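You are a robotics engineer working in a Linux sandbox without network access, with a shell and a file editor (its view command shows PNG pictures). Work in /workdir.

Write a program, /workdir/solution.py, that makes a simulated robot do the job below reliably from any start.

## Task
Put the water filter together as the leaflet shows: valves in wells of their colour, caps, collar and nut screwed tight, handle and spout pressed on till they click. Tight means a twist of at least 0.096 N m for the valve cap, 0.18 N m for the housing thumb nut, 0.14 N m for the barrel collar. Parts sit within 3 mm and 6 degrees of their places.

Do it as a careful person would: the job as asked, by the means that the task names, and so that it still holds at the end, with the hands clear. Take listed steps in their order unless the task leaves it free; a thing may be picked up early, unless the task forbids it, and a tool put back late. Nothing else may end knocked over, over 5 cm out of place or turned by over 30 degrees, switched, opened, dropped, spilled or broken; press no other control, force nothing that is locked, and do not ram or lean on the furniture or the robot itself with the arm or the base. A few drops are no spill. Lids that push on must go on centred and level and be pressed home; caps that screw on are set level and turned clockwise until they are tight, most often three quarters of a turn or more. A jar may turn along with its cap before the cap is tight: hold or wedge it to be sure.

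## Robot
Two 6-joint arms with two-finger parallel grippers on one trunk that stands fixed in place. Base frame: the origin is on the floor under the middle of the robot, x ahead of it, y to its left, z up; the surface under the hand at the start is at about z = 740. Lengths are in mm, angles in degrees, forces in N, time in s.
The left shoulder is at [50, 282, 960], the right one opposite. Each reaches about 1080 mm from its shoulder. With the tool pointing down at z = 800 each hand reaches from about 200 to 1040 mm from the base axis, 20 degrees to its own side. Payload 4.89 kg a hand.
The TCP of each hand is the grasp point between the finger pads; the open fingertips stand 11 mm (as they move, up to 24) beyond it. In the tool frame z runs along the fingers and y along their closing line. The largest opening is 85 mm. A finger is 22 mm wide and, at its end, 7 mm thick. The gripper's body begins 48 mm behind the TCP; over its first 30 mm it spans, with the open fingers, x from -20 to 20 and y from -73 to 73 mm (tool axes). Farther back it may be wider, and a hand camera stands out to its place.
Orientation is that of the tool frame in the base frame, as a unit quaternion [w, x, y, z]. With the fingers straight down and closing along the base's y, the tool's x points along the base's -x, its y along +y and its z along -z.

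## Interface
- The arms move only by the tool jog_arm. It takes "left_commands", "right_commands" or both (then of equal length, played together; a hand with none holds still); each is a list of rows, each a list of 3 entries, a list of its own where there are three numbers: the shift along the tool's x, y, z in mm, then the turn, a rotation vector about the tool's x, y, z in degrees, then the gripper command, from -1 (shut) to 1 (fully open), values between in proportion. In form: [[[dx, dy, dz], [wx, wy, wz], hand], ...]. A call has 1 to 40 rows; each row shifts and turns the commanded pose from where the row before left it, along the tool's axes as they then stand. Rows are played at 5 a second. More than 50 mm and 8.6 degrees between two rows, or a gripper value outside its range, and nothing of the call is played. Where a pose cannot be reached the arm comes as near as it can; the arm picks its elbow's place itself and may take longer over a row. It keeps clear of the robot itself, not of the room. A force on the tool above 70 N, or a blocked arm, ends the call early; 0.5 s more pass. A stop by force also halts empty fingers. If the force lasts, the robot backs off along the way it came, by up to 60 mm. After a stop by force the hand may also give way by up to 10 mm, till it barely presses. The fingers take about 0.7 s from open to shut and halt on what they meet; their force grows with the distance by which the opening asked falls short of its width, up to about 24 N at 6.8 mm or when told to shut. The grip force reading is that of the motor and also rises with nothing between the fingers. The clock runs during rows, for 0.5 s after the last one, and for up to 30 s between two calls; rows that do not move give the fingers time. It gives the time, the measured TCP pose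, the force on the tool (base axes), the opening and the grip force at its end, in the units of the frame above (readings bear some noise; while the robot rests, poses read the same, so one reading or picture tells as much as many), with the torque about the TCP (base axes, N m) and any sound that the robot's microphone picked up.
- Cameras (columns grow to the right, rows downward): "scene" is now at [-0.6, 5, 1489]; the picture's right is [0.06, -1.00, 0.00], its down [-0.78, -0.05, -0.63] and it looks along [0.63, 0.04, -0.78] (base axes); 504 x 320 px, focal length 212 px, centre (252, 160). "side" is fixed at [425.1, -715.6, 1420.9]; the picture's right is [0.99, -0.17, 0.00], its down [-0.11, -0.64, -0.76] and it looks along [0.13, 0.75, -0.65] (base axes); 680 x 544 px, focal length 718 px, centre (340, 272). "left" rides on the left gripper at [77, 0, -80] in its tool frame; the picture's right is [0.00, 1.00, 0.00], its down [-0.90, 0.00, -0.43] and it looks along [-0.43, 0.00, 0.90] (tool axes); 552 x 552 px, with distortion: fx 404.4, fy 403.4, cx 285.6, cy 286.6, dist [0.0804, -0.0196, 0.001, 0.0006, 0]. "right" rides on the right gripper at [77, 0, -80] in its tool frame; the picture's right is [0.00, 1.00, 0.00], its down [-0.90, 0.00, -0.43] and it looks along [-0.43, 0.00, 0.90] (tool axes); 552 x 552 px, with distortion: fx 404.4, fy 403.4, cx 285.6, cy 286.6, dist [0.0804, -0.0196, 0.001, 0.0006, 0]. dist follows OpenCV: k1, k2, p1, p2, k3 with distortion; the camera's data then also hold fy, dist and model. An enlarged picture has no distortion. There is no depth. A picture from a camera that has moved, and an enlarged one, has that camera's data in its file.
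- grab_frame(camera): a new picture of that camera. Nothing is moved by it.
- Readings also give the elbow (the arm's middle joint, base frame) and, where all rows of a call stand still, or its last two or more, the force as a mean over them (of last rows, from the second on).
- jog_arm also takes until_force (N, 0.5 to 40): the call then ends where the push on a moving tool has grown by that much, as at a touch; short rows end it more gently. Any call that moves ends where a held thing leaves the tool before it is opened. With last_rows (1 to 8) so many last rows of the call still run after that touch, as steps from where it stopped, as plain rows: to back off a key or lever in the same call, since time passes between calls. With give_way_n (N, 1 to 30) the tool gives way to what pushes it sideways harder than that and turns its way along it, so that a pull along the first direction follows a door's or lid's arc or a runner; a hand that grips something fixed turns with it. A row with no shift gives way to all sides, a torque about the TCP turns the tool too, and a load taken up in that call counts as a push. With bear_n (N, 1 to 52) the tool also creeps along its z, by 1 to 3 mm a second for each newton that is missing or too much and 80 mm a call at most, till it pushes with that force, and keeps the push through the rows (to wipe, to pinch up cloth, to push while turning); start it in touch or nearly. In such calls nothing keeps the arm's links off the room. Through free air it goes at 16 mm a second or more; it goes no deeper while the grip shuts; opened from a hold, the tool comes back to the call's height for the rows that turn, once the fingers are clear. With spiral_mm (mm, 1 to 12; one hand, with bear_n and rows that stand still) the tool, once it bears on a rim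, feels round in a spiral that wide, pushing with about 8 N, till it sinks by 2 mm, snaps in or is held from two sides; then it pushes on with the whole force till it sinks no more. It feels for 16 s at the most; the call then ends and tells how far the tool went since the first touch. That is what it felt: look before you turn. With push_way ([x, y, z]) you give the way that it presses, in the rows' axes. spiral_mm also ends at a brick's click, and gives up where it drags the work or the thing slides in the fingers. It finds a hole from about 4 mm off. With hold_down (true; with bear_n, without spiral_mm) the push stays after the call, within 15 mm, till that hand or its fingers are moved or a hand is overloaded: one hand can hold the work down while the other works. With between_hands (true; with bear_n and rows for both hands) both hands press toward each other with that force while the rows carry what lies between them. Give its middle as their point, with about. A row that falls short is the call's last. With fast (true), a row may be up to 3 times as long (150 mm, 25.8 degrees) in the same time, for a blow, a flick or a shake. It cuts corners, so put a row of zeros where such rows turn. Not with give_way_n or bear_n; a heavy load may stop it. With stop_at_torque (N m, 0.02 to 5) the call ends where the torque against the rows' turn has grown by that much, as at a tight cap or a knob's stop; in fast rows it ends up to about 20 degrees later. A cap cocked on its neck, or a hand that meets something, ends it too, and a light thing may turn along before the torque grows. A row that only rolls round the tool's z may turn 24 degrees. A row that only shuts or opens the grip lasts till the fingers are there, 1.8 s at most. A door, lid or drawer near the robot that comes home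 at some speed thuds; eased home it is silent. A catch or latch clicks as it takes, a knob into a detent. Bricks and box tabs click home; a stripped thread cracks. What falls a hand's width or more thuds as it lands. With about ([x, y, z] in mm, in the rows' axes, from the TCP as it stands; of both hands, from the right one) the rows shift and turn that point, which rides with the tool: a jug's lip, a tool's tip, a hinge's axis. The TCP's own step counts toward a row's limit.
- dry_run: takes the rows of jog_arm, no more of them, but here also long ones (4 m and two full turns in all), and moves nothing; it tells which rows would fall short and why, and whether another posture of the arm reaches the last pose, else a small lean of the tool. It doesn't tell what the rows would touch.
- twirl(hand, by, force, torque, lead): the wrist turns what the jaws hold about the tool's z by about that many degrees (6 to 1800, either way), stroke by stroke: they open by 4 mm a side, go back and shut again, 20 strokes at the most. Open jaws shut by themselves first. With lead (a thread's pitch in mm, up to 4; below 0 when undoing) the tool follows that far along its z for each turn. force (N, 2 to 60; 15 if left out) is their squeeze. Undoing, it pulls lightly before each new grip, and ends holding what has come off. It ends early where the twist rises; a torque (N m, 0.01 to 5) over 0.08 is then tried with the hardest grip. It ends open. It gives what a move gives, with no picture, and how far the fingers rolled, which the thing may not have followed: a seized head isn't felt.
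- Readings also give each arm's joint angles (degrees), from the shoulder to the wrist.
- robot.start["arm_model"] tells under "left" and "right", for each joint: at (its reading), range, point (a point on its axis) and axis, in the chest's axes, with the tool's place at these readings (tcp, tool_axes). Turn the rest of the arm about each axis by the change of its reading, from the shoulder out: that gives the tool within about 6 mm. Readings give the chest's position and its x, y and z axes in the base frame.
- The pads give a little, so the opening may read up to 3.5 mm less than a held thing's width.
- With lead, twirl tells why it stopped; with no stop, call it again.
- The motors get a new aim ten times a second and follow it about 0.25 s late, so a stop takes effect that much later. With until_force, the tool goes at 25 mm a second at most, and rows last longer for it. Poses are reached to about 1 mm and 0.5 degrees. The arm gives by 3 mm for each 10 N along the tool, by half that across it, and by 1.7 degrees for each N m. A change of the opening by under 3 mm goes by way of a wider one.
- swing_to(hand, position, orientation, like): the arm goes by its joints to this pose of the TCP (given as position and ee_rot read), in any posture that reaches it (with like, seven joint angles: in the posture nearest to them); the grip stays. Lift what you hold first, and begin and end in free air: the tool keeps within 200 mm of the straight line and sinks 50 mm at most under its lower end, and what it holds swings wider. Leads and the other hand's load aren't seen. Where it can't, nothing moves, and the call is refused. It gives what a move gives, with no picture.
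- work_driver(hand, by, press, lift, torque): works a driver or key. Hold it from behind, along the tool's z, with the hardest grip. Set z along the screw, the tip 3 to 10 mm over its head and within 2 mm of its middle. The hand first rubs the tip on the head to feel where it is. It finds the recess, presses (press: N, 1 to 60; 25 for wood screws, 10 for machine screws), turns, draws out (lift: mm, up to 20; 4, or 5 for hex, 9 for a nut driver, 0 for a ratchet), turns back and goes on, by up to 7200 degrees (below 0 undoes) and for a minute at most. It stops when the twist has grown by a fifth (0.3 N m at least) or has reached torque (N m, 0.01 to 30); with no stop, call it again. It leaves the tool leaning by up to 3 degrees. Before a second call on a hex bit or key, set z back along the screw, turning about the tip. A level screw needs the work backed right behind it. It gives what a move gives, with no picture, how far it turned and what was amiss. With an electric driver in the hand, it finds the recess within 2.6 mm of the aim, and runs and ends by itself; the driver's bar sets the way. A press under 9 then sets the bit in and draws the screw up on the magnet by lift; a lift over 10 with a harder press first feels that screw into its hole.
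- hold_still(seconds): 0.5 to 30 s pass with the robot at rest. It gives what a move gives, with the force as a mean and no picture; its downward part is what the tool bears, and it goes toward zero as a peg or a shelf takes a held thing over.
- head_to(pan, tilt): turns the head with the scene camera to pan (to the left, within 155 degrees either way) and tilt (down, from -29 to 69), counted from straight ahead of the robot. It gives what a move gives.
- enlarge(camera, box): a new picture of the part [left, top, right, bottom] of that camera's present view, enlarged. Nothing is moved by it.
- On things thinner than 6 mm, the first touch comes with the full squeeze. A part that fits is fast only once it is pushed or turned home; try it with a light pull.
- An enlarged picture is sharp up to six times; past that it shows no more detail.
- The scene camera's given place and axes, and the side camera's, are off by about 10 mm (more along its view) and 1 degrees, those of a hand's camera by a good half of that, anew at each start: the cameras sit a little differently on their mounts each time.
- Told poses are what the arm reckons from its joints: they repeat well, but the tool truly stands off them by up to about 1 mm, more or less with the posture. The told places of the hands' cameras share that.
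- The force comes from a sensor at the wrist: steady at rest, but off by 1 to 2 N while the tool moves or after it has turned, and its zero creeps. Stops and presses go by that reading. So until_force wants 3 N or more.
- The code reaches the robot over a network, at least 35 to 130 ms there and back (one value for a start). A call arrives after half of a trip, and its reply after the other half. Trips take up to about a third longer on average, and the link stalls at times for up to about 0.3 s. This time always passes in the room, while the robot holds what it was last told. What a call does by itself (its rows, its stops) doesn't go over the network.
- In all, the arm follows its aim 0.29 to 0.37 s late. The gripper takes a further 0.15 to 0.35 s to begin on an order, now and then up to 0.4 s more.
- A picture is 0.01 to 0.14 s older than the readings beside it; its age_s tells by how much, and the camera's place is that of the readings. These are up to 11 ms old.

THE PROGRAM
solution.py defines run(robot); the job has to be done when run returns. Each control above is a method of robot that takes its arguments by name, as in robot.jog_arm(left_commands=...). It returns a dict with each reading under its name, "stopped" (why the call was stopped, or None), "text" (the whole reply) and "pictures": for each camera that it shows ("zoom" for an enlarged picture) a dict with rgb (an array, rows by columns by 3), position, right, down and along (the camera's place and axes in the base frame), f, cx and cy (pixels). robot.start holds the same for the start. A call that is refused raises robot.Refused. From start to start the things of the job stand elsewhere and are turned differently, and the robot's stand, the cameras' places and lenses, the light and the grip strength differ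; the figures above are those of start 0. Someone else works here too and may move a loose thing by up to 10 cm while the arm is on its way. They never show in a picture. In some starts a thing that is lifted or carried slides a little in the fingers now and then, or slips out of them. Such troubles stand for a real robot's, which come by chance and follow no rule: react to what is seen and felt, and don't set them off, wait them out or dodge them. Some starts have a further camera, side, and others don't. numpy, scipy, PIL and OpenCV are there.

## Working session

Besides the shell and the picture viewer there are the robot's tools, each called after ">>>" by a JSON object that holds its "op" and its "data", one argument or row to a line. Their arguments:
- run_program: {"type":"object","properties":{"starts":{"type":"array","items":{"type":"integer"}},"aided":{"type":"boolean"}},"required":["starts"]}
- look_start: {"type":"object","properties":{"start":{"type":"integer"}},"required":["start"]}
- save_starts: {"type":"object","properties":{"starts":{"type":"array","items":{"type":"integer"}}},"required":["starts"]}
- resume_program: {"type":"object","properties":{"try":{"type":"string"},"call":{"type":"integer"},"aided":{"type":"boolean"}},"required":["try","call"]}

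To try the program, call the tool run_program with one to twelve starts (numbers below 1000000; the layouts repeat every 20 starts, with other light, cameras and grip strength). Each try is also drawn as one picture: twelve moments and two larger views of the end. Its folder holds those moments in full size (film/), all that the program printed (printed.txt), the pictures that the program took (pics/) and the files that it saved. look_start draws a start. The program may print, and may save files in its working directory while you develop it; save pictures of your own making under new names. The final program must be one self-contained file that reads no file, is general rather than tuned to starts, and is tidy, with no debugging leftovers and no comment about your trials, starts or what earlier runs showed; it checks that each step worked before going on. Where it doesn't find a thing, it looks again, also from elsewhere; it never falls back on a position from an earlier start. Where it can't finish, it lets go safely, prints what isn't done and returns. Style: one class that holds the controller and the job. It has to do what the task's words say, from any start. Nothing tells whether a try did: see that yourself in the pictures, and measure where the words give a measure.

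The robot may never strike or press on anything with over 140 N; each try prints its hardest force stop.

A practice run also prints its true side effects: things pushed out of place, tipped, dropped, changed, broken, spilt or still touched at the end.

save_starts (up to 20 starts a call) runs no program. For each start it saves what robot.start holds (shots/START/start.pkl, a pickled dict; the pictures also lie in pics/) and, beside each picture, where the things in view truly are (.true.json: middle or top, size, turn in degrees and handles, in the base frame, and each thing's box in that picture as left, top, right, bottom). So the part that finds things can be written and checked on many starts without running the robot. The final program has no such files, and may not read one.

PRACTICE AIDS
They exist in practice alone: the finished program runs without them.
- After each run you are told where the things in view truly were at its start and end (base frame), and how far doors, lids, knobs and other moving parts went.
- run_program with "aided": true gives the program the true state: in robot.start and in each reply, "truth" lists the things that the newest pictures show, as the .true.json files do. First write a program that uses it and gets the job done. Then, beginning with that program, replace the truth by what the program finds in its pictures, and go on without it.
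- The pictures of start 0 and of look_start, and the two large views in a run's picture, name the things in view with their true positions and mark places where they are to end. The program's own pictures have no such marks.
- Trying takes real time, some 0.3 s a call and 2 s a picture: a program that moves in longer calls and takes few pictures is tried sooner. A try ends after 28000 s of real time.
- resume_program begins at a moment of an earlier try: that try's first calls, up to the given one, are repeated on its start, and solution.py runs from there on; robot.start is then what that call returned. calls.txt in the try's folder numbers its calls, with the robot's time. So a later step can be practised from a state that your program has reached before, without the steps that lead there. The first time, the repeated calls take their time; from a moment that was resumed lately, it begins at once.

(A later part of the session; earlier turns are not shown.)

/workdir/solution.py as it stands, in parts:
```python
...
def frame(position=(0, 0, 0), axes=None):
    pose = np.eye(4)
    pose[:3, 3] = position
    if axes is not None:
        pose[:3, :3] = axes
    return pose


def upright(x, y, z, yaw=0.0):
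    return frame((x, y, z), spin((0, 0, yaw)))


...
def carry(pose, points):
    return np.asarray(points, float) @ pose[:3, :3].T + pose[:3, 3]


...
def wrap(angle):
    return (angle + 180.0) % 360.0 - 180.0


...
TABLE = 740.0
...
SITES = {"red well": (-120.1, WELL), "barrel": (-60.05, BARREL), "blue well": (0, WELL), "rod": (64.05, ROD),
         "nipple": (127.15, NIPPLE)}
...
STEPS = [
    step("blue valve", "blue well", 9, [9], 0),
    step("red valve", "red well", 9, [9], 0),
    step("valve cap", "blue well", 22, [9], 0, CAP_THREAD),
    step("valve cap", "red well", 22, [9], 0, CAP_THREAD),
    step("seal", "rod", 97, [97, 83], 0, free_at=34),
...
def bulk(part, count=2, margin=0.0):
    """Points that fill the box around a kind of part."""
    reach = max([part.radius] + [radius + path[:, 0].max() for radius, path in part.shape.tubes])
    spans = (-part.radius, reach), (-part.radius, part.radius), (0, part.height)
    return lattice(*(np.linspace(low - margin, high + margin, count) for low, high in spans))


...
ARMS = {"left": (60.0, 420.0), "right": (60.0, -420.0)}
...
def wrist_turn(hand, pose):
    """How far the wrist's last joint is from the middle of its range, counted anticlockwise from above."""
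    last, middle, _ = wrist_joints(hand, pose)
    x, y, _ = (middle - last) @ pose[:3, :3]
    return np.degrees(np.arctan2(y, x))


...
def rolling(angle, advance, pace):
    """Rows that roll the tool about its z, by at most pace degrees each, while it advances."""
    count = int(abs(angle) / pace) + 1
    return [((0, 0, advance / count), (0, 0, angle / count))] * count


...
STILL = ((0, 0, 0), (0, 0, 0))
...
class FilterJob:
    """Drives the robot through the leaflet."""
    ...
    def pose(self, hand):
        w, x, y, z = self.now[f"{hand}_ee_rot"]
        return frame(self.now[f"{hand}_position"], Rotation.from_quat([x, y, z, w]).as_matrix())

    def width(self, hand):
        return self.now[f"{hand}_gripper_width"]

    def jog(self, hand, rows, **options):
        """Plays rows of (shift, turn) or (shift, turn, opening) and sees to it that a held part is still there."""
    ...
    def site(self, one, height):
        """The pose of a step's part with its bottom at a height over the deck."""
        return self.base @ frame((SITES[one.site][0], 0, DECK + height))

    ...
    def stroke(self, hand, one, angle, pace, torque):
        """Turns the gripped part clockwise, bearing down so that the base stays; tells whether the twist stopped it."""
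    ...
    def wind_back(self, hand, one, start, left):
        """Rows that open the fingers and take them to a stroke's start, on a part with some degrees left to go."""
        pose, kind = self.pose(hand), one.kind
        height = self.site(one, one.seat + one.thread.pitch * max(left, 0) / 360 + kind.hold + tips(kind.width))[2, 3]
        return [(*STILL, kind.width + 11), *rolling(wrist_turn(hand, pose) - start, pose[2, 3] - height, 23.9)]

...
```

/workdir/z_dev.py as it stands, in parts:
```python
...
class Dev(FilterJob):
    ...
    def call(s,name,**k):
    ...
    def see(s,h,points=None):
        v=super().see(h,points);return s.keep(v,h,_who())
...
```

```bash
cd /workdir && cat runs/029_start215/p.txt
```

```text
0 -107:0.02/-0/8 -99:0.03/0/8 -91:0.02/1/8 -83:0.04/0/8 -75:0.03/-0/8 -67:0.0/1/8 -59:0.03/1/7 -51:0.02/0/7 -43:0.03/0/7 -35:0.04/0/7 -27:0.02/0/7 -19:0.11/0/7 -11:0.17/0/7 -3:0.25/0/7 1:0.62/0/7
4 -112:0.02/10/8 -104:0.01/9/8 -95:0.04/9/8 -87:0.03/10/8 -79:0.03/9/8 -71:0.03/10/8 -63:0.03/9/7 -55:0.04/9/7 -47:0.02/8/7 -39:0.05/9/7 -31:0.03/6/7 -23:0.08/7/7 -15:0.16/6/7 -7:0.23/7/7 1:0.22/6/7 1:0.35/6/7 1:0.17/6/7 1:0.26/4/7
8 -111:0.03/18/8 -100:0.04/17/8 -92:0.04/16/8 -84:0.03/16/8 -76:0.03/16/8 -68:0.03/16/7 -59:0.02/16/7 -51:0.02/16/7 -44:0.03/16/7 -35:0.04/14/7 -27:0.02/13/7 -19:0.1/14/7 -11:0.19/14/7 -3:0.25/13/7 1:0.52/13/7
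```

```bash
cd /workdir && cat > z_nut.py <<'E'

def P(*a,**k): print(*a,file=open('p.txt','a'),**k)
def run(robot):
    robot.start['pictures']={x:robot.grab_frame(camera=x)['pictures'][x] for x in ARMS};s=FilterJob(robot)
    s.h=h=min(ARMS,key=lambda h:s.pose(h)[2,3]);p=s.pose(h)
    one=STEPS[9]
    def yaw():
        t={x['name']:x for x in robot.grab_frame(camera=h)['truth']};b=t['filter base']
        return np.array([t[one.name]['yaw']-b['yaw'],t['filter housing']['yaw']-b['yaw']]),t[one.name]['foot_top_z'],t['filter housing']['foot_top_z']
    s.base=upright(p[0,3],p[1,3],TABLE,-90)@frame((-SITES[one.site][0],0,0));s.opening[h]=41
    y0=yaw()[0]
    def Y():
        y=yaw();return wrap(y0-y[0]),y[1:]
    def pic():
        a=Y()[0][0];v=s.see(h,carry(s.site(one,84),bulk(one.kind,margin=4)));pickle.dump(vars(v),open(f'a{a:.0f}.pkl','wb'))
    left=2160;start,span=150,300
    while left>160:
        s.jog(h,s.wind_back(h,one,start,left)+[(*STILL,0)])
        s.stroke(h,one,min(span,left-150),23.9,.6);left-=start-wrist_turn(h,s.pose(h))
    T=lambda r:r[h+'_ft_torque'][2]
    for goal in (-120,-90,-60,-30,-10,0,15,30,40,50,60,70,80,90,100,120):
        for k in range(8):
            a=Y()[0][0]
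            if a>=goal-1: break
            if k and T(s.now)<.25: s.jog(h,s.wind_back(h,one,start-a%30,0)+[(*STILL,0)])
            r=s.jog(h,rolling(goal-a,0,3) if goal<=70 else rolling(3,0,.1 if k else 1),stop_at_torque=1.0)
        ts=[T(r)]+[T(s.call('hold_still',seconds=t)) for t in (1,2,4,4)]
        P(goal,*Y(),ts,s.width(h),s.sounds)
        if goal%30==0:
            s.jog(h,s.wind_back(h,one,start,0));pic();s.jog(h,s.wind_back(h,one,start-Y()[0][0]%30,0)+[(*STILL,0)])
E
cat src/*.py z_dev.py z_nut.py > solution.py
```

```text
(no output)
```

>>> {"op": "resume_program", "data": {
  "try": "019_start215",
  "call": 327,
  "aided": true
}}

```text
start 215: the program ran to its end; ended at 1293 s after 312 calls; force stops 0; side effects: pump nut is still touched; picture: runs/030_start215/film.png
truly, at the start (base frame, mm): filter base middle [607.0, -25.0, 801.0], turned -90.0 degrees; red valve middle [414.0, 83.0, 751.0], turned 125.0 degrees; blue valve middle [490.0, -54.0, 751.0], turned 56.0 degrees; seal middle [466.0, -111.0, 760.0], turned -88.0 degrees; seal middle [469.0, -181.0, 760.0], turned -88.0 degrees; carbon core middle [598.0, 165.0, 775.0], turned -33.0 degrees; ceramic element middle [700.0, -100.0, 775.0], turned -96.0 degrees; filter housing middle [552.0, -250.0, 782.0], turned -76.0 degrees; piston middle [667.0, 218.0, 806.0], turned -73.0 degrees; valve cap middle [703.0, 67.0, 753.0], turned 129.0 degrees; valve cap middle [467.0, 227.0, 753.0], turned -151.0 degrees; housing thumb nut middle [659.0, -236.0, 747.0], turned 100.0 degrees; barrel collar middle [490.0, 162.0, 748.0], turned -171.0 degrees; pump handle middle [485.0, 82.0, 756.0], turned -179.0 degrees; spout middle [415.0, -294.0, 771.0], turned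 -7.0 degrees; piston stand middle [667.0, 218.0, 752.0], turned -73.0 degrees
truly, at the end (base frame, mm): filter base middle [607.0, -26.0, 801.0], turned -90.0 degrees; filter housing middle [606.0, -97.0, 808.0], turned -48.0 degrees; piston middle [667.0, 218.0, 806.0], turned -73.0 degrees; valve cap middle [608.0, 87.0, 780.0], turned 98.0 degrees; valve cap middle [607.0, -33.0, 780.0], turned 19.0 degrees; housing thumb nut middle [606.0, -97.0, 857.0], turned 89.0 degrees; barrel collar middle [490.0, 162.0, 748.0], turned -171.0 degrees; pump handle middle [485.0, 82.0, 756.0], turned -179.0 degrees; spout middle [415.0, -294.0, 771.0], turned -7.0 degrees; seal rest middle [468.0, -146.0, 753.0], turned -88.0 degrees; spout block middle [475.0, 0.0, 751.0], turned -90.0 degrees; leaflet middle [926.0, 32.0, 873.0], turned -90.0 degrees; piston stand middle [667.0, 218.0, 752.0], turned -73.0 degrees
```

```bash
cd /workdir && cat runs/030_start215/p.txt; ls runs/030_start215
```

```text
-120 [-120.    0.] ([850.0, 865.0], [766.0, 850.0]) [0.01, 0.01, 0.01, 0.01, 0.0] 30.0 []
-90 [-90.   0.] ([850.0, 865.0], [766.0, 850.0]) [0.02, 0.01, 0.0, 0.01, 0.0] 30.0 []
-60 [-60.   0.] ([850.0, 865.0], [766.0, 850.0]) [0.02, 0.01, 0.01, 0.01, 0.01] 30.0 []
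-30 [-30.   0.] ([850.0, 865.0], [766.0, 850.0]) [0.04, 0.01, 0.01, 0.01, 0.0] 30.0 []
-10 [-10.   0.] ([850.0, 865.0], [766.0, 850.0]) [0.12, 0.04, 0.03, 0.02, 0.01] 30.0 []
0 [0. 1.] ([850.0, 865.0], [766.0, 850.0]) [0.16, 0.07, 0.05, 0.04, 0.02] 30.0 []
15 [15.  2.] ([850.0, 865.0], [766.0, 850.0]) [0.17, 0.06, 0.05, 0.05, 0.04] 30.0 []
30 [30.  2.] ([850.0, 865.0], [766.0, 850.0]) [0.18, 0.07, 0.06, 0.05, 0.05] 30.0 []
40 [40.  3.] ([850.0, 865.0], [766.0, 850.0]) [0.24, 0.06, 0.07, 0.03, -0.04] 30.0 []
50 [43.  5.] ([850.0, 865.0], [766.0, 850.0]) [0.18, 0.09, -0.01, -0.05, -0.01] 29.7 []
60 [61.  7.] ([850.0, 865.0], [766.0, 850.0]) [0.39, 0.16, 0.12, 0.11, 0.12] 29.1 []
70 [59.  6.] ([850.0, 865.0], [766.0, 850.0]) [0.02, -0.14, -0.05, -0.07, -0.11] 29.1 []
80 [67. 12.] ([850.0, 865.0], [766.0, 850.0]) [0.23, 0.06, -0.06, 0.02, -0.06] 30.0 []
90 [72. 15.] ([850.0, 865.0], [766.0, 850.0]) [0.21, 0.01, -0.06, -0.05, -0.08] 30.0 []
100 [76. 18.] ([850.0, 865.0], [766.0, 850.0]) [0.18, 0.14, 0.09, 0.01, -0.06] 30.0 []
120 [80. 21.] ([850.0, 865.0], [766.0, 850.0]) [0.21, 0.12, -0.01, 0.02, -0.09] 30.0 []
a-120.pkl
a-30.pkl
a-60.pkl
a-90.pkl
a0.pkl
a30.pkl
a61.pkl
a72.pkl
a80.pkl
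calls.txt
film
film.png
p.txt
pics
printed.txt
solution.py
```

```bash
cd /workdir && ls && cat build.sh && wc -l src/*.py && cat src/e_job.py
```

```text
ba.py
brief.py
build.sh
cmpmodel.py
col.py
crop.py
det.py
dev.py
ed.py
gm.py
lib0.py
main.py
mech.py
mechlib.py
mont.py
off.py
pf.py
pics
q.py
runs
sec.sh
sf2.py
shapefit.py
shots
smoke.py
solution.py
src
st.sh
start0
stats.py
story.sh
tight.py
tight2.py
v
x5.npy
x5b.npy
z_dev.py
z_exp.py
z_exp2.py
z_ids.py
z_nut.py
z_nut2.py
#!/bin/sh
# build.sh [extra files]: solution.py = src/*.py + extras
cd /workdir && cat src/*.py "$@" > solution.py && python smoke.py
   86 src/a_geom.py
  157 src/b_parts.py
  221 src/c_edges.py
  197 src/c_hand.py
  217 src/d_find.py
  725 src/e_job.py
 1603 total
# ---------------------------------------------------------------- the job

STILL = ((0, 0, 0), (0, 0, 0))
HIGH = TABLE + 215
BEARING = 2.5
DETOUR = 40.0
SURE = 0.55
SHIFTS = (0, 0, 45, -45, 90, 20, -70)


class Mishap(Exception):
    """Something did not go as planned."""


def retreat(pose):
    """The way of a hand that has let go: back along the fingers, and up."""
    back = pose @ frame((0, 0, -45))
    return back, at_height(back, max(HIGH + 10, back[2, 3]))


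def cheapest(plans):
    return min(plans, key=lambda plan: plan.cost, default=Bag(cost=np.inf))


class FilterJob:
    """Drives the robot through the leaflet."""

    def __init__(self, robot):
        self.robot = robot
        self.now = dict(robot.start)
        self.lens = {hand: make_view(robot.start["pictures"][hand]) for hand in ARMS}
        self.mount = {hand: inverse(self.pose(hand)) @ self.lens[hand].told for hand in ARMS}
        self.opening = dict.fromkeys(ARMS, 85.0)
        self.held = dict.fromkeys(ARMS)
        self.wood, self.calibrated = {}, set()
        self.chart = self.base = None
        self.things, self.done, self.sounds, self.tried = [], [], [], []

    # ------------------------------------------------------------ moving

    def call(self, name, **arguments):
        try:
            reply = getattr(self.robot, name)(**arguments)
        except self.robot.Refused as refusal:
            raise Mishap(f"{name} was refused: {refusal}") from refusal
        self.now.update(reply)
        self.sounds += [line for line in reply["text"].splitlines() if line.startswith("heard")]
        return reply

    def pose(self, hand):
        w, x, y, z = self.now[f"{hand}_ee_rot"]
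        return frame(self.now[f"{hand}_position"], Rotation.from_quat([x, y, z, w]).as_matrix())

    def width(self, hand):
        return self.now[f"{hand}_gripper_width"]

    def jog(self, hand, rows, **options):
        """Plays rows of (shift, turn) or (shift, turn, opening) and sees to it that a held part is still there."""
        commands = []
        for shift, turn, *opening in rows:
            self.opening[hand] = min(85.0, *opening or [self.opening[hand]])
            commands.append([[*map(float, shift)], [*map(float, turn)], float(self.opening[hand] / 42.5 - 1)])
        for first in range(0, len(commands), 40):
            reply = self.call("jog_arm", **{f"{hand}_commands": commands[first:first + 40]}, **options)
            held = self.held[hand]
            if held and (self.width(hand) < 0.5 * held.width or "left the tool" in (reply["stopped"] or "")):
                self.held[hand] = None
                raise Mishap(f"the {held.name} slipped out of the fingers")
            if reply["stopped"]:
                break
        return reply

    def move(self, hand, *goals, stride=45.0, **options):
        way = between(hand, [self.pose(hand), *goals], stride)
        links = [inverse(a) @ b for a, b in zip(way, way[1:])]
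        rows = [(link[:3, 3], turn_of(link[:3, :3])) for link in links]
        if max(np.linalg.norm(turn) for _, turn in rows) > 8.5:
            options["fast"] = True
        reply = self.jog(hand, rows + [STILL], **options)
        if reply["stopped"] or np.linalg.norm(self.pose(hand)[:3, 3] - goals[-1][:3, 3]) > 12:
            raise Mishap(f"the {hand} hand did not get to its place ({reply['stopped'] or 'out of reach'})")

    def grip(self, hand, opening):
        self.jog(hand, [(*STILL, opening)])

    def bodies(self, without=None):
        """Shapes and poses of the base with what is on it, and of the loose parts."""
        return [(assembly(self.done), self.base)] + [(KINDS[thing.name].shape, thing.pose)
                                                     for thing in self.things if thing is not without]

    def heights(self, without=None):
        """A chart of heights: stands and unknown things count as low, the base and the parts are drawn in."""
        heights = np.float32(12 * self.chart.covered * self.chart.usable)
        plate = cv2.convexHull(cells(carry(self.base, PLATE)).round().astype(np.int32))
        cv2.polylines(heights, [plate], True, 0, 6)
        if without and extent(KINDS[without.name], without.pose)[0] < TABLE + 2:
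            for point, radius in zip(*rings(KINDS[without.name].shape)):
                stamp(heights, carry(without.pose, point), radius + 6, 0)
        cv2.fillConvexPoly(heights, plate, DECK)
        posts = [(place, 6) for place in carry(self.base, INLET * (0.97, 0, 1))]
        for body, pose in self.bodies(without):
            posts += [(carry(pose, point) + (0, 0, r * np.hypot(*pose[:2, 2])), r) for point, r in zip(*rings(body))]
        for place, radius in sorted(posts, key=lambda post: post[0][2]):
            stamp(heights, place, radius, place[2] - TABLE)
        return TABLE + np.maximum(heights, self.chart.leaflet)

    def travel(self, hand, goal):
        """Goes to a pose over whatever stands in between, around the leaflet if that is lower."""
        self.park(other(hand))
        start, held, width = self.pose(hand), self.held[hand], max(self.width(hand), self.opening[hand])
        load = carry(held.pose, bulk(KINDS[held.name], 5)) if held else np.zeros((0, 3))
        heights = cv2.dilate(self.heights(), disc(12))
        near, far = sorted((start, goal), key=lambda pose: pose[0, 3])
        ways = []
        for corner in ([], [frame((near[0, 3], *far[1:3, 3]), far[:3, :3])]):
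            way = between(hand, [at_height(pose, 0) for pose in (start, *corner, goal)], 12, 6)
            spots = np.array([np.vstack([arm_points(hand, pose, width), carry(pose, load)]) for pose in way])
            floor = (np.maximum(lookup(heights, cells(spots), False) + 20, TABLE + 50) - spots[..., 2]).max(1)
            floor = np.maximum.accumulate(np.maximum(floor, start[2, 3] if held else HIGH))
            floor = np.r_[floor[2:], floor[-1], floor[-1]]
            ways.append((floor[-1] + 40 * len(corner), [at_height(pose, z) for pose, z in zip(way, floor)]))
        self.move(hand, *min(ways, key=lambda way: way[0])[1], goal, stride=25 if held else 45)

    def soar(self, hand, goal):
        """Goes to a pose that is above everything on the table."""
        start = self.pose(hand)
        back = min(0.0, 780 / gap(start[:3, 3], ARMS[hand]) - 1) * (start[:2, 3] - ARMS[hand])
        self.move(hand, at_height(start, max(start[2, 3], HIGH)),
                  tool((*start[:2, 3] + back, goal[2, 3]), bearing_of(hand, start)[6]), goal)

    def park(self, hand):
        place = (400, 1.15 * ARMS[hand][1], TABLE + 350)
        if np.linalg.norm(self.pose(hand)[:3, 3] - place) > 20:
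            self.soar(hand, tool(place, 0))

    def let_go(self, hand):
        """Opens the fingers a little and draws the hand back and up."""
        self.held[hand] = None
        self.grip(hand, self.width(hand) + (14 if self.opening[hand] == 0 else 0))
        self.move(hand, *retreat(self.pose(hand)), stride=25)

    # ------------------------------------------------------------ looking

    def see(self, hand, points=None):
        """A view from a hand's camera, enlarged to some points if these are given."""
        if points is None:
            picture = self.call("grab_frame", camera=hand)["pictures"][hand]
        else:
            pixels = project(self.lens[hand], carry(inverse(self.pose(hand) @ self.mount[hand]), points))
            full = np.array(self.lens[hand].free.shape[::-1]) - 1
            side = int(np.clip(np.ptp(pixels, axis=0).max(), 100, full.min()))
            left, top = np.clip((pixels.min(0) + pixels.max(0) - side) / 2, 0, full - side).astype(int).tolist()
            picture = self.call("enlarge", camera=hand, box=[left, top, left + side, top + side])["pictures"]["zoom"]
        view = make_view(picture)
        view.hand, view.tool = hand, self.pose(hand)
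        view.pose = view.tool @ self.mount[hand]
        view.free &= 1 - cover(view, view.tool, *finger_hulls(self.width(hand)))
        if hand in self.wood:
            view.colours = colours(view, self.wood[hand])
        return view

    def sweep(self, shift):
        """Pictures of the whole table from above."""
        views = []
        for hand in ARMS:
            self.park(other(hand))
            mine = []
            for x, y, pitch in ((700, 370, 14), (700, 90, 14), (450, 90, 25), (450, 370, 25)):
                place = (x - abs(shift), np.sign(ARMS[hand][1]) * (y + shift), TABLE + 350)
                self.soar(hand, tool(place, 0, pitch - abs(shift) / 6))
                mine.append(self.see(hand))
            self.wood[hand] = np.median([wood_tint(view) for view in mine], axis=0)
            for view in mine:
                view.colours = colours(view, self.wood[hand])
            views += mine
        return views

    def surround(self, points):
        """Enlarged views of some points from all sides."""
        place, views = points.mean(0), []
        hand = min(ARMS, key=lambda hand: gap(place, ARMS[hand]))
        self.opening[hand], margins = 85.0, self.margins()
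        for turn in (-135, -45, 45, 135):
            pose = tool((*place[:2], HIGH + 20), easy_yaw(hand, place) + turn) @ frame((50, 0, 0))
            if self.clears(hand, pose, margins) and not self.crowding(pose, 85, margins):
                self.travel(hand, pose)
                views.append(self.see(hand, points))
        return views

    def spot_base(self, view, guess):
        """The base's fit in one view, within a finger's width of a guess."""
        body, span = assembly(self.done), spread(28, 2)
        tried = [slide([view], body, guess @ upright(0, 0, 0, yaw), lattice(span, span, spread(16, 4)), 2)
                 for yaw in spread(4, 2)]
        return refine([view], body, best_of(tried).pose, (5, 5, 5, 0, 0, 3), 6)

    def find_base(self, views):
        body, places = assembly(self.done), guess_base(chart_table(views)) + [self.base] * (self.base is not None)
        best = best_of(self.spot_base(view, guess) for guess in places for view in views
                       if edges_in(view, body, inverse(view.pose) @ guess).share > 0.6)
        if best.match < 0.35:
            raise Mishap("the filter base was not seen")
        self.base = at_height(best.pose, TABLE)
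        if len(self.calibrated) == len(ARMS):
            self.base = refine(views, body, self.base, (3, 3, 0, 0, 0, 2)).pose

    def calibrate(self, hand):
        """Measures how the hand's camera really sits, from pictures of the base taken all round it."""
        self.park(other(hand))
        place = self.base[:2, 3]
        self.soar(hand, within_reach(hand, tool((*place, TABLE + 320), easy_yaw(hand, place), 20)))
        views = [self.see(hand)]
        for yaw, height in ((80, 190), (0, 190), (-80, 190), (-80, 310)):
            self.move(hand, within_reach(hand, tool((*place, TABLE + height), yaw)))
            views.append(self.see(hand))
        self.solve_mount(hand, views)
        self.calibrated.add(hand)

    def solve_mount(self, hand, views):
        body, seen = assembly([]), [self.spot_base(view, self.base).pose for view in views]
        rough = np.linalg.lstsq(np.vstack([np.c_[-view.pose[:3, :3], np.eye(3, 2)] for view in views]),
                                np.hstack([pose[:3, 3] - (0, 0, TABLE) for pose in seen]), rcond=None)[0]

        def sight(view):
            return view, body, lambda x: inverse(view.pose @ frame(x[:3], spin(x[3:6]))) @ upright(*x[6:])

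        found = fit([sight(view) for view in views], [*rough[:3], 0, 0, 0, *rough[3:], TABLE, heading(seen[2])],
                    [5, 5, 5, 1, 1, 1, 6, 6, 0.01, 2], (14, 10, 8, 6, 4, 3, 2.5))
        if found.match < 0.5:
            raise Mishap(f"the {hand} camera could not be measured")
        self.mount[hand] = self.mount[hand] @ frame(found.x[:3], spin(found.x[3:6]))
        self.base = upright(*found.x[6:])

    def missing(self):
        """Names of the parts that are still to be fitted and whose places are not known."""
        names = [one.name for one in STEPS[len(self.done):]]
        for thing in self.things:
            names.remove(thing.name)
        return names

    def take_stock(self, views):
        """Lists the parts as they are laid out."""
        fits = [(name, found) for name in KINDS for found in find_standing(views, KINDS[name], self.chart, self.base)]
        for name, found in sorted(fits, key=lambda pair: -pair[1].match):
            apart = all(gap(found.pose[:3, 3], thing.pose[:3, 3]) > 15 for thing in self.things)
            if found.match > 0.45 and apart and name in self.missing():
                self.things.append(Bag(name=name, pose=found.pose))

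    def keep_unmoved(self, views):
        """Forgets the parts that are no longer seen in their places."""
        fits = [judge(views, KINDS[thing.name], thing.pose, (1, 1, 0, 0, 0, 1), 2) for thing in self.things]
        self.things = [thing for thing, found in zip(self.things, fits)
                       if found.match > 0.42 and np.linalg.norm(found.x[:2]) < 2.5]

    def unexplained(self, view):
        """A view with the leaflet and the known things masked out."""
        leaflet = sum(charted(view, self.chart.leaflet > height, height) for height in range(0, 270, 15))
        solid, whole = (np.uint8(leaflet + sum(silhouette(view, *body, flats) for body in self.bodies()) == 0)
                        for flats in (False, True))
        left = {name: mask & cv2.erode(whole, np.ones((5, 5))) for name, mask in view.colours.items()}
        return Bag(**{**vars(view), "free": view.free & solid, "colours": left})

    def note(self, name, found):
        """Lists a part if its fit is good enough."""
        if found.match > 0.4:
            self.things.append(Bag(name=name, pose=settled(KINDS[name], found.pose)))

    def make_out(self, views, kind, pose):
        """The best fit of a loose part in close views of where it is thought to be."""
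        views = [self.unexplained(view) for view in views]
        if not views:
            return best_of([])
        best = best_of([judge(views, kind, pose), *find_strayed(views, kind, self.chart, self.base)])
        if best.match < SURE + 0.1:
            place = meeting_place(views, kind, self.chart, self.base, carry(pose, kind.shape.middle))
            best = best_of([best, find_propped(views, kind, place)])
< truncated lines 331-499 >
...            best = min(best, (cost, poses[0]), key=lambda pair: pair[0])
        if best[1] is None:
            raise Mishap(f"there is no room to put the {held.name} down")
        return best[1]

    def set_aside(self, hand):
        """Puts the held part down on a free spot of the table, as upright as the grasp allows."""
        held, goal = self.held[hand], self.free_spot(hand)
        self.travel(hand, raised(goal, 25))
        floor = (goal @ held.pose)[2, 3] - TABLE - DECK
        self.sink(hand, floor - 6, 4, [floor, floor - 5])
        pose = on_table(KINDS[held.name], self.pose(hand) @ held.pose)
        self.let_go(hand)
        if tilt_of(pose) < 12:
            self.things.append(Bag(name=held.name, pose=settled(KINDS[held.name], pose)))
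        else:
            self.note(held.name, self.examine(held.name, pose))

    def fetch(self, one):
        """Takes a step's part, a stray one first, into a hand that reaches its site, and tells which hand."""
        for _ in range(5):
            things = [thing for thing in self.things if thing.name == one.name]
            strays = [thing for thing in things if tilt_of(thing.pose) > 12 or thing.pose[2, 3] > TABLE + DECK - 4]
            plan = ready = cheapest(plan for thing in strays or things for plan in self.ready_plans(one, thing))
            if ready.cost > DETOUR and not any(self.on_site(one, thing.pose) for thing in things):
                moving = cheapest(plan for thing in strays or things for plan in self.moving_plans(one, thing))
                plan = moving if moving.cost + DETOUR < ready.cost else ready
            if plan.cost == np.inf:
                raise Mishap(f"no {one.name} was found within reach")
            self.pick(plan)
            if plan is not ready or not self.on_site(one, plan.pose):
                self.move(plan.hand, frame(25 * way_out(plan.grasp)) @ self.pose(plan.hand), stride=10)
            if plan is ready:
                self.tried.clear()
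                return plan.hand
            self.set_aside(plan.hand)
        raise Mishap(f"the {one.name} could not be stood up")

    # ------------------------------------------------------------ fitting

    def working_yaw(self, hand, one):
        """A yaw of the hand that keeps the fingers off the site's neighbours and the camera's view clear."""
        place, along = self.site(one, 0)[:3, 3], heading(self.base)
        if one.kind.shape.tubes:
            return along - heading(DOWN @ self.held[hand].pose[:3, :3])
        offsets = {"red well": (40, 0, -30), "blue well": (220, 140)}.get(one.site, (140, -140, 40, -40))
        yaws = [along + offset for offset in offsets if abs(wrap(along + offset - easy_yaw(hand, place))) < 160]
        return yaws[0] if "well" in one.site else min(yaws, key=lambda yaw: abs(wrap(yaw)))

    def holding_at(self, hand, one, level):
        """The tool's pose that has the held part upright over its site, at a level."""
        held, place = self.held[hand].pose, self.site(one, level)[:3, 3]
        axes = tool(place, self.working_yaw(hand, one))[:3, :3]
        axes = spin(np.degrees(np.cross(axes @ held[:3, 2], (0, 0, 1)))) @ axes
        return frame(place - axes @ held[:3, 3], axes)

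    def level(self, hand):
        """Height of the held part's bottom over the deck."""
        return (self.pose(hand) @ self.held[hand].pose)[2, 3] - TABLE - DECK

    def measure_hold(self, hand, view):
        """Finds how the part sits in the fingers, in which it may have slid or tilted."""
        held, kind = self.held[hand], KINDS[self.held[hand].name]
        view = Bag(**{**vars(view), "pose": self.mount[hand], "free": view.free | bool(kind.shape.tubes)})
        shifts = lattice(spread(6, 1), [0], np.arange(-4, 18))
        tried = [slide([view], kind.shape, frame(axes=spin((0, tilt, 0))) @ held.pose, shifts, 0.8)
                 for tilt in spread(12, 3)]
        fits = [refine_part([view], kind, pose, (1.5, 1, 1.5, 0, tilt, 3 * len(kind.shape.tubes)))
                for pose, tilt in ((held.pose, 0), (held.pose, 2), (best_of(tried).pose, 2))]
        found = max(fits, key=lambda each: each.match + 0.15 * (each is fits[0]))
        if found.match < 0.25:
            raise Mishap(f"the {held.name} could not be made out in the fingers")
        held.pose = found.pose

    def offer(self, hand, one):
        """Brings the held part right over its site, measuring both in one picture."""
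        kind = one.kind
        self.travel(hand, self.holding_at(hand, one, one.top + 22) @ frame((-0.8 * kind.radius, 0, 0)))
        view = self.see(hand, np.vstack([carry(self.site(one, one.top - 8), lattice(*[(-20, 20)] * 3)),
                                         carry(self.pose(hand) @ self.held[hand].pose, bulk(kind))]))
        self.measure_hold(hand, view)
        view.free &= 1 - cv2.dilate(silhouette(view, kind.shape, view.tool @ self.held[hand].pose), np.ones((9, 9)))
        found = refine([view], assembly(self.done, one.site), self.base, (2, 2, 0, 0, 0, 0), 4)
        if found.match < 0.25:
            raise Mishap(f"the {one.site} is not where it was")
        self.base = found.pose
        self.move(hand, self.holding_at(hand, one, one.top + 8))

    def settle(self, hand, one):
        """Nudges the hand until the held part is within a hair of its site's axis."""
        for _ in range(4):
            miss = (self.site(one, self.level(hand)) - self.pose(hand) @ self.held[hand].pose)[:3, 3]
            if np.linalg.norm(miss) < 0.35:
                return
            self.jog(hand, [(0.7 * miss @ self.pose(hand)[:3, :3], (0, 0, 0))])

    def sink(self, hand, goal, force, gates):
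        """Lowers the held part toward a level, slowly at the gates, until it pushes with a force."""
        level, rows = self.level(hand), []
        down = -self.pose(hand)[2, :3]
        while level > goal + 0.05:
            stride = 1.2 if any(-2 < level - gate < 6 for gate in gates) else 4.5
            rows.append((down * min(stride, level - goal), (0, 0, 0)))
            level -= stride
        self.jog(hand, rows + [STILL], until_force=force)

    def lower(self, hand, one, goal, enough):
        """Sinks the part until it is low enough, feeling round for the mouth wherever it catches."""
        force, stalls = 5, 0
        while self.level(hand) > enough:
            before = self.level(hand)
            self.sink(hand, goal, force, [*one.gates, one.seat])
            if self.level(hand) > max(enough, before - 1.5):
                stalls += 1
                if stalls > 3:
                    raise Mishap(f"the {one.name} does not go onto the {one.site}")
                self.jog(hand, [STILL] * 2, bear_n=8, spiral_mm=1.5 + stalls)
                if self.level(hand) > max(enough, before - 3):
                    points = carry(self.pose(hand) @ self.held[hand].pose, bulk(one.kind, margin=12))
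                    self.measure_hold(hand, self.see(hand, points))
            force = 8

    def insert(self, hand, one):
        """Lowers the part to where it is let go, screwed or pressed."""
        for gate in one.gates:
            if self.level(hand) > gate - 1:
                self.lower(hand, one, gate + 3, gate + 5)
                self.settle(hand, one)
        goal = one.free_at or one.seat + (one.thread.pitch * one.thread.turns if one.thread else 0)
        self.lower(hand, one, goal - (0 if one.free_at else 2), one.top - 3 if one.snaps else goal + 1.5)

    def press(self, hand, one):
        """Pushes the held part down, harder each time, until it clicks."""
        for force in (10, 20, 30, 40):
            if any("snap" in sound or "click" in sound for sound in self.sounds):
                return
            self.sink(hand, one.seat - 2 - 0.3 * force, force, [one.seat, one.seat - 8])
        if self.level(hand) > one.seat + 1.5:
            raise Mishap(f"the {one.name} does not click home")

    def stroke_range(self, hand, one):
        """The wrist's turn at the start of a stroke, and its length; at the wells the fingers keep off the barrel."""
        if "well" not in one.site:
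            return 160, 320
        askew = (bearing_of(hand, self.pose(hand))[6] - heading(self.base) + 90) % 180 - 90
        middle = wrist_turn(hand, self.pose(hand)) - askew
        return min(middle + 44, 165), min(middle + 44, 165) - max(middle - 44, -165)

    def stroke(self, hand, one, angle, pace, torque):
        """Turns the gripped part clockwise, bearing down so that the base stays; tells whether the twist stopped it."""
        rows = [((0, 0, BEARING), (0, 0, 0)), *rolling(angle, one.thread.pitch * angle / 360, pace), STILL,
                ((0, 0, -BEARING), (0, 0, 0))]
        stopped = self.jog(hand, rows, stop_at_torque=torque)["stopped"]
        if abs(self.width(hand) - one.kind.width) > 5 or stopped and "torque" not in stopped:
            raise Mishap(f"the fingers lost the {one.name} while turning it")
        return bool(stopped)

    def wind_back(self, hand, one, start, left):
        """Rows that open the fingers and take them to a stroke's start, on a part with some degrees left to go."""
        pose, kind = self.pose(hand), one.kind
        height = self.site(one, one.seat + one.thread.pitch * max(left, 0) / 360 + kind.hold + tips(kind.width))[2, 3]
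        return [(*STILL, kind.width + 11), *rolling(wrist_turn(hand, pose) - start, pose[2, 3] - height, 23.9)]

    def screw(self, hand, one, left):
        """Runs the held part some degrees down its thread, to shortly before its end, and tightens it."""
        middle = carry(self.pose(hand) @ self.held[hand].pose, (0, 0, one.kind.hold + tips(one.kind.width)))
        self.held[hand] = None
        self.grip(hand, one.kind.width + 11)
        self.move(hand, tool(middle, bearing_of(hand, self.pose(hand))[6]))
        start, span = self.stroke_range(hand, one)
        for _ in range(40):
            if left < 50:
                break
            self.jog(hand, self.wind_back(hand, one, start, left) + [(*STILL, 0)])
            self.stroke(hand, one, min(span, left - 40), 23.9, 0.3 + span / 1000)
            left -= start - wrist_turn(hand, self.pose(hand))
        self.tighten(hand, one, start, span)

    def tighten(self, hand, one, start, span):
        """Turns slowly until the twist has twice in a row been more than that of tight."""
        tight = 0
        for count in range(14):
            back = 7 * (count % 4)
            loose = self.jog(hand, self.wind_back(hand, one, start - back, 0) + [STILL] * 2)[f"{hand}_ft_torque"][2]
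            shut = self.jog(hand, [(*STILL, 0), STILL, STILL])[f"{hand}_ft_torque"][2]
            torque = one.thread.tight + (0.1 if count < 6 else 0.05) - np.clip(shut - loose, -0.2, 0.05)
            tight = tight + 1 if self.stroke(hand, one, min(span - back, 40 if tight else 75), 2.5, torque) else 0
            if tight == 2:
                return self.nip_up(hand, one, loose + one.thread.tight + 0.06)
        raise Mishap(f"the {one.name} does not get tight")

    def nip_up(self, hand, one, torque):
        """Turns on by a few degrees until a twist is read at rest, since a stop rolls the wrist back a little."""
        for angle in (4, 2, 2, 2):
            self.stroke(hand, one, angle, 1.5, 1.0)
            if self.now[f"{hand}_ft_torque"][2] > torque:
                return

    def inspect(self, hand, one):
        """Looks whether a step's part has stayed in its seat, and where the base now is."""
        view = self.see(hand)
        found = refine([view], assembly(self.done + [one]), self.base, (3, 3, 0, 0, 0, 2), 6)
        if found.match > 0.3:
            self.base = found.pose
        found = refine([view], assembly(self.done + [one], one), self.base, (0.3, 0.3, 2, 0, 0, 0))
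        if found.match < 0.22 or not -4.5 < found.x[2] < 3:
            raise Mishap(f"the {one.name} was not seen in its seat")

    def install(self, one):
        """Does a step of the leaflet; a part that is already on its site is taken on from there."""
        there = [thing for thing in self.things if thing.name == one.name and self.on_site(one, thing.pose)]
        above = there[0].pose[2, 3] - self.site(one, one.seat)[2, 3] if there else np.inf
        if above < 2 and not (one.thread or one.snaps):
            self.things = [thing for thing in self.things if thing is not there[0]]
            return
        hand = self.fetch(one)
        if not self.on_site(one, self.pose(hand) @ self.held[hand].pose):
            above = np.inf
            self.offer(hand, one)
            self.sounds.clear()
        self.insert(hand, one)
        if one.thread:
            self.screw(hand, one, 360 * min(one.thread.turns, (above - 0.5) / one.thread.pitch))
        if one.snaps:
            self.press(hand, one)
        self.let_go(hand)
        self.inspect(hand, one)

    # ------------------------------------------------------------ the whole

    def back_out(self, one):
        """Raises the hands after a mishap; a part that is well onto its site, or may be fast on it, is left there."""
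        caught = one.top + 5 if one.thread or one.snaps else one.gates[0] - 3
        for hand in ARMS:
            pose, held = self.pose(hand), self.held[hand]
            with suppress(Mishap):
                if held and not (self.on_site(one, pose @ held.pose) and self.level(hand) < caught):
                    self.move(hand, at_height(pose, max(pose[2, 3], HIGH + 40)), stride=15)
                elif held or pose[2, 3] < HIGH - 5:
                    self.let_go(hand)
            if not self.held[hand]:
                self.opening[hand] = 85.0

    def persist(self, one):
        """Tries a step until it has worked, with a new look at the table, from elsewhere, after each mishap."""
        for attempt, shift in enumerate(SHIFTS):
            try:
                if attempt:
                    self.back_out(one)
                if attempt or self.chart is None:
                    self.survey(one, shift)
                self.install(one)
                return True
            except Mishap as mishap:
                print(f"{one.name}: {mishap}")
        return False

    def clear_hands(self, one):
        """Puts down what a hand still holds and takes both hands away from the work."""
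        try:
            self.back_out(one)
            for hand in ARMS:
                if self.held[hand]:
                    self.set_aside(hand)
            for hand in ARMS:
                self.park(hand)
        except Mishap as mishap:
            print(f"The hands could not be cleared: {mishap}")

    def work(self):
        for one in STEPS:
            self.sounds.clear()
            if not self.persist(one):
                print("Not done:", ", ".join(f"{rest.name} on the {rest.site}" for rest in STEPS[len(self.done):]))
                break
            self.done.append(one)
        self.clear_hands(one)


def run(robot):
    FilterJob(robot).work()
```

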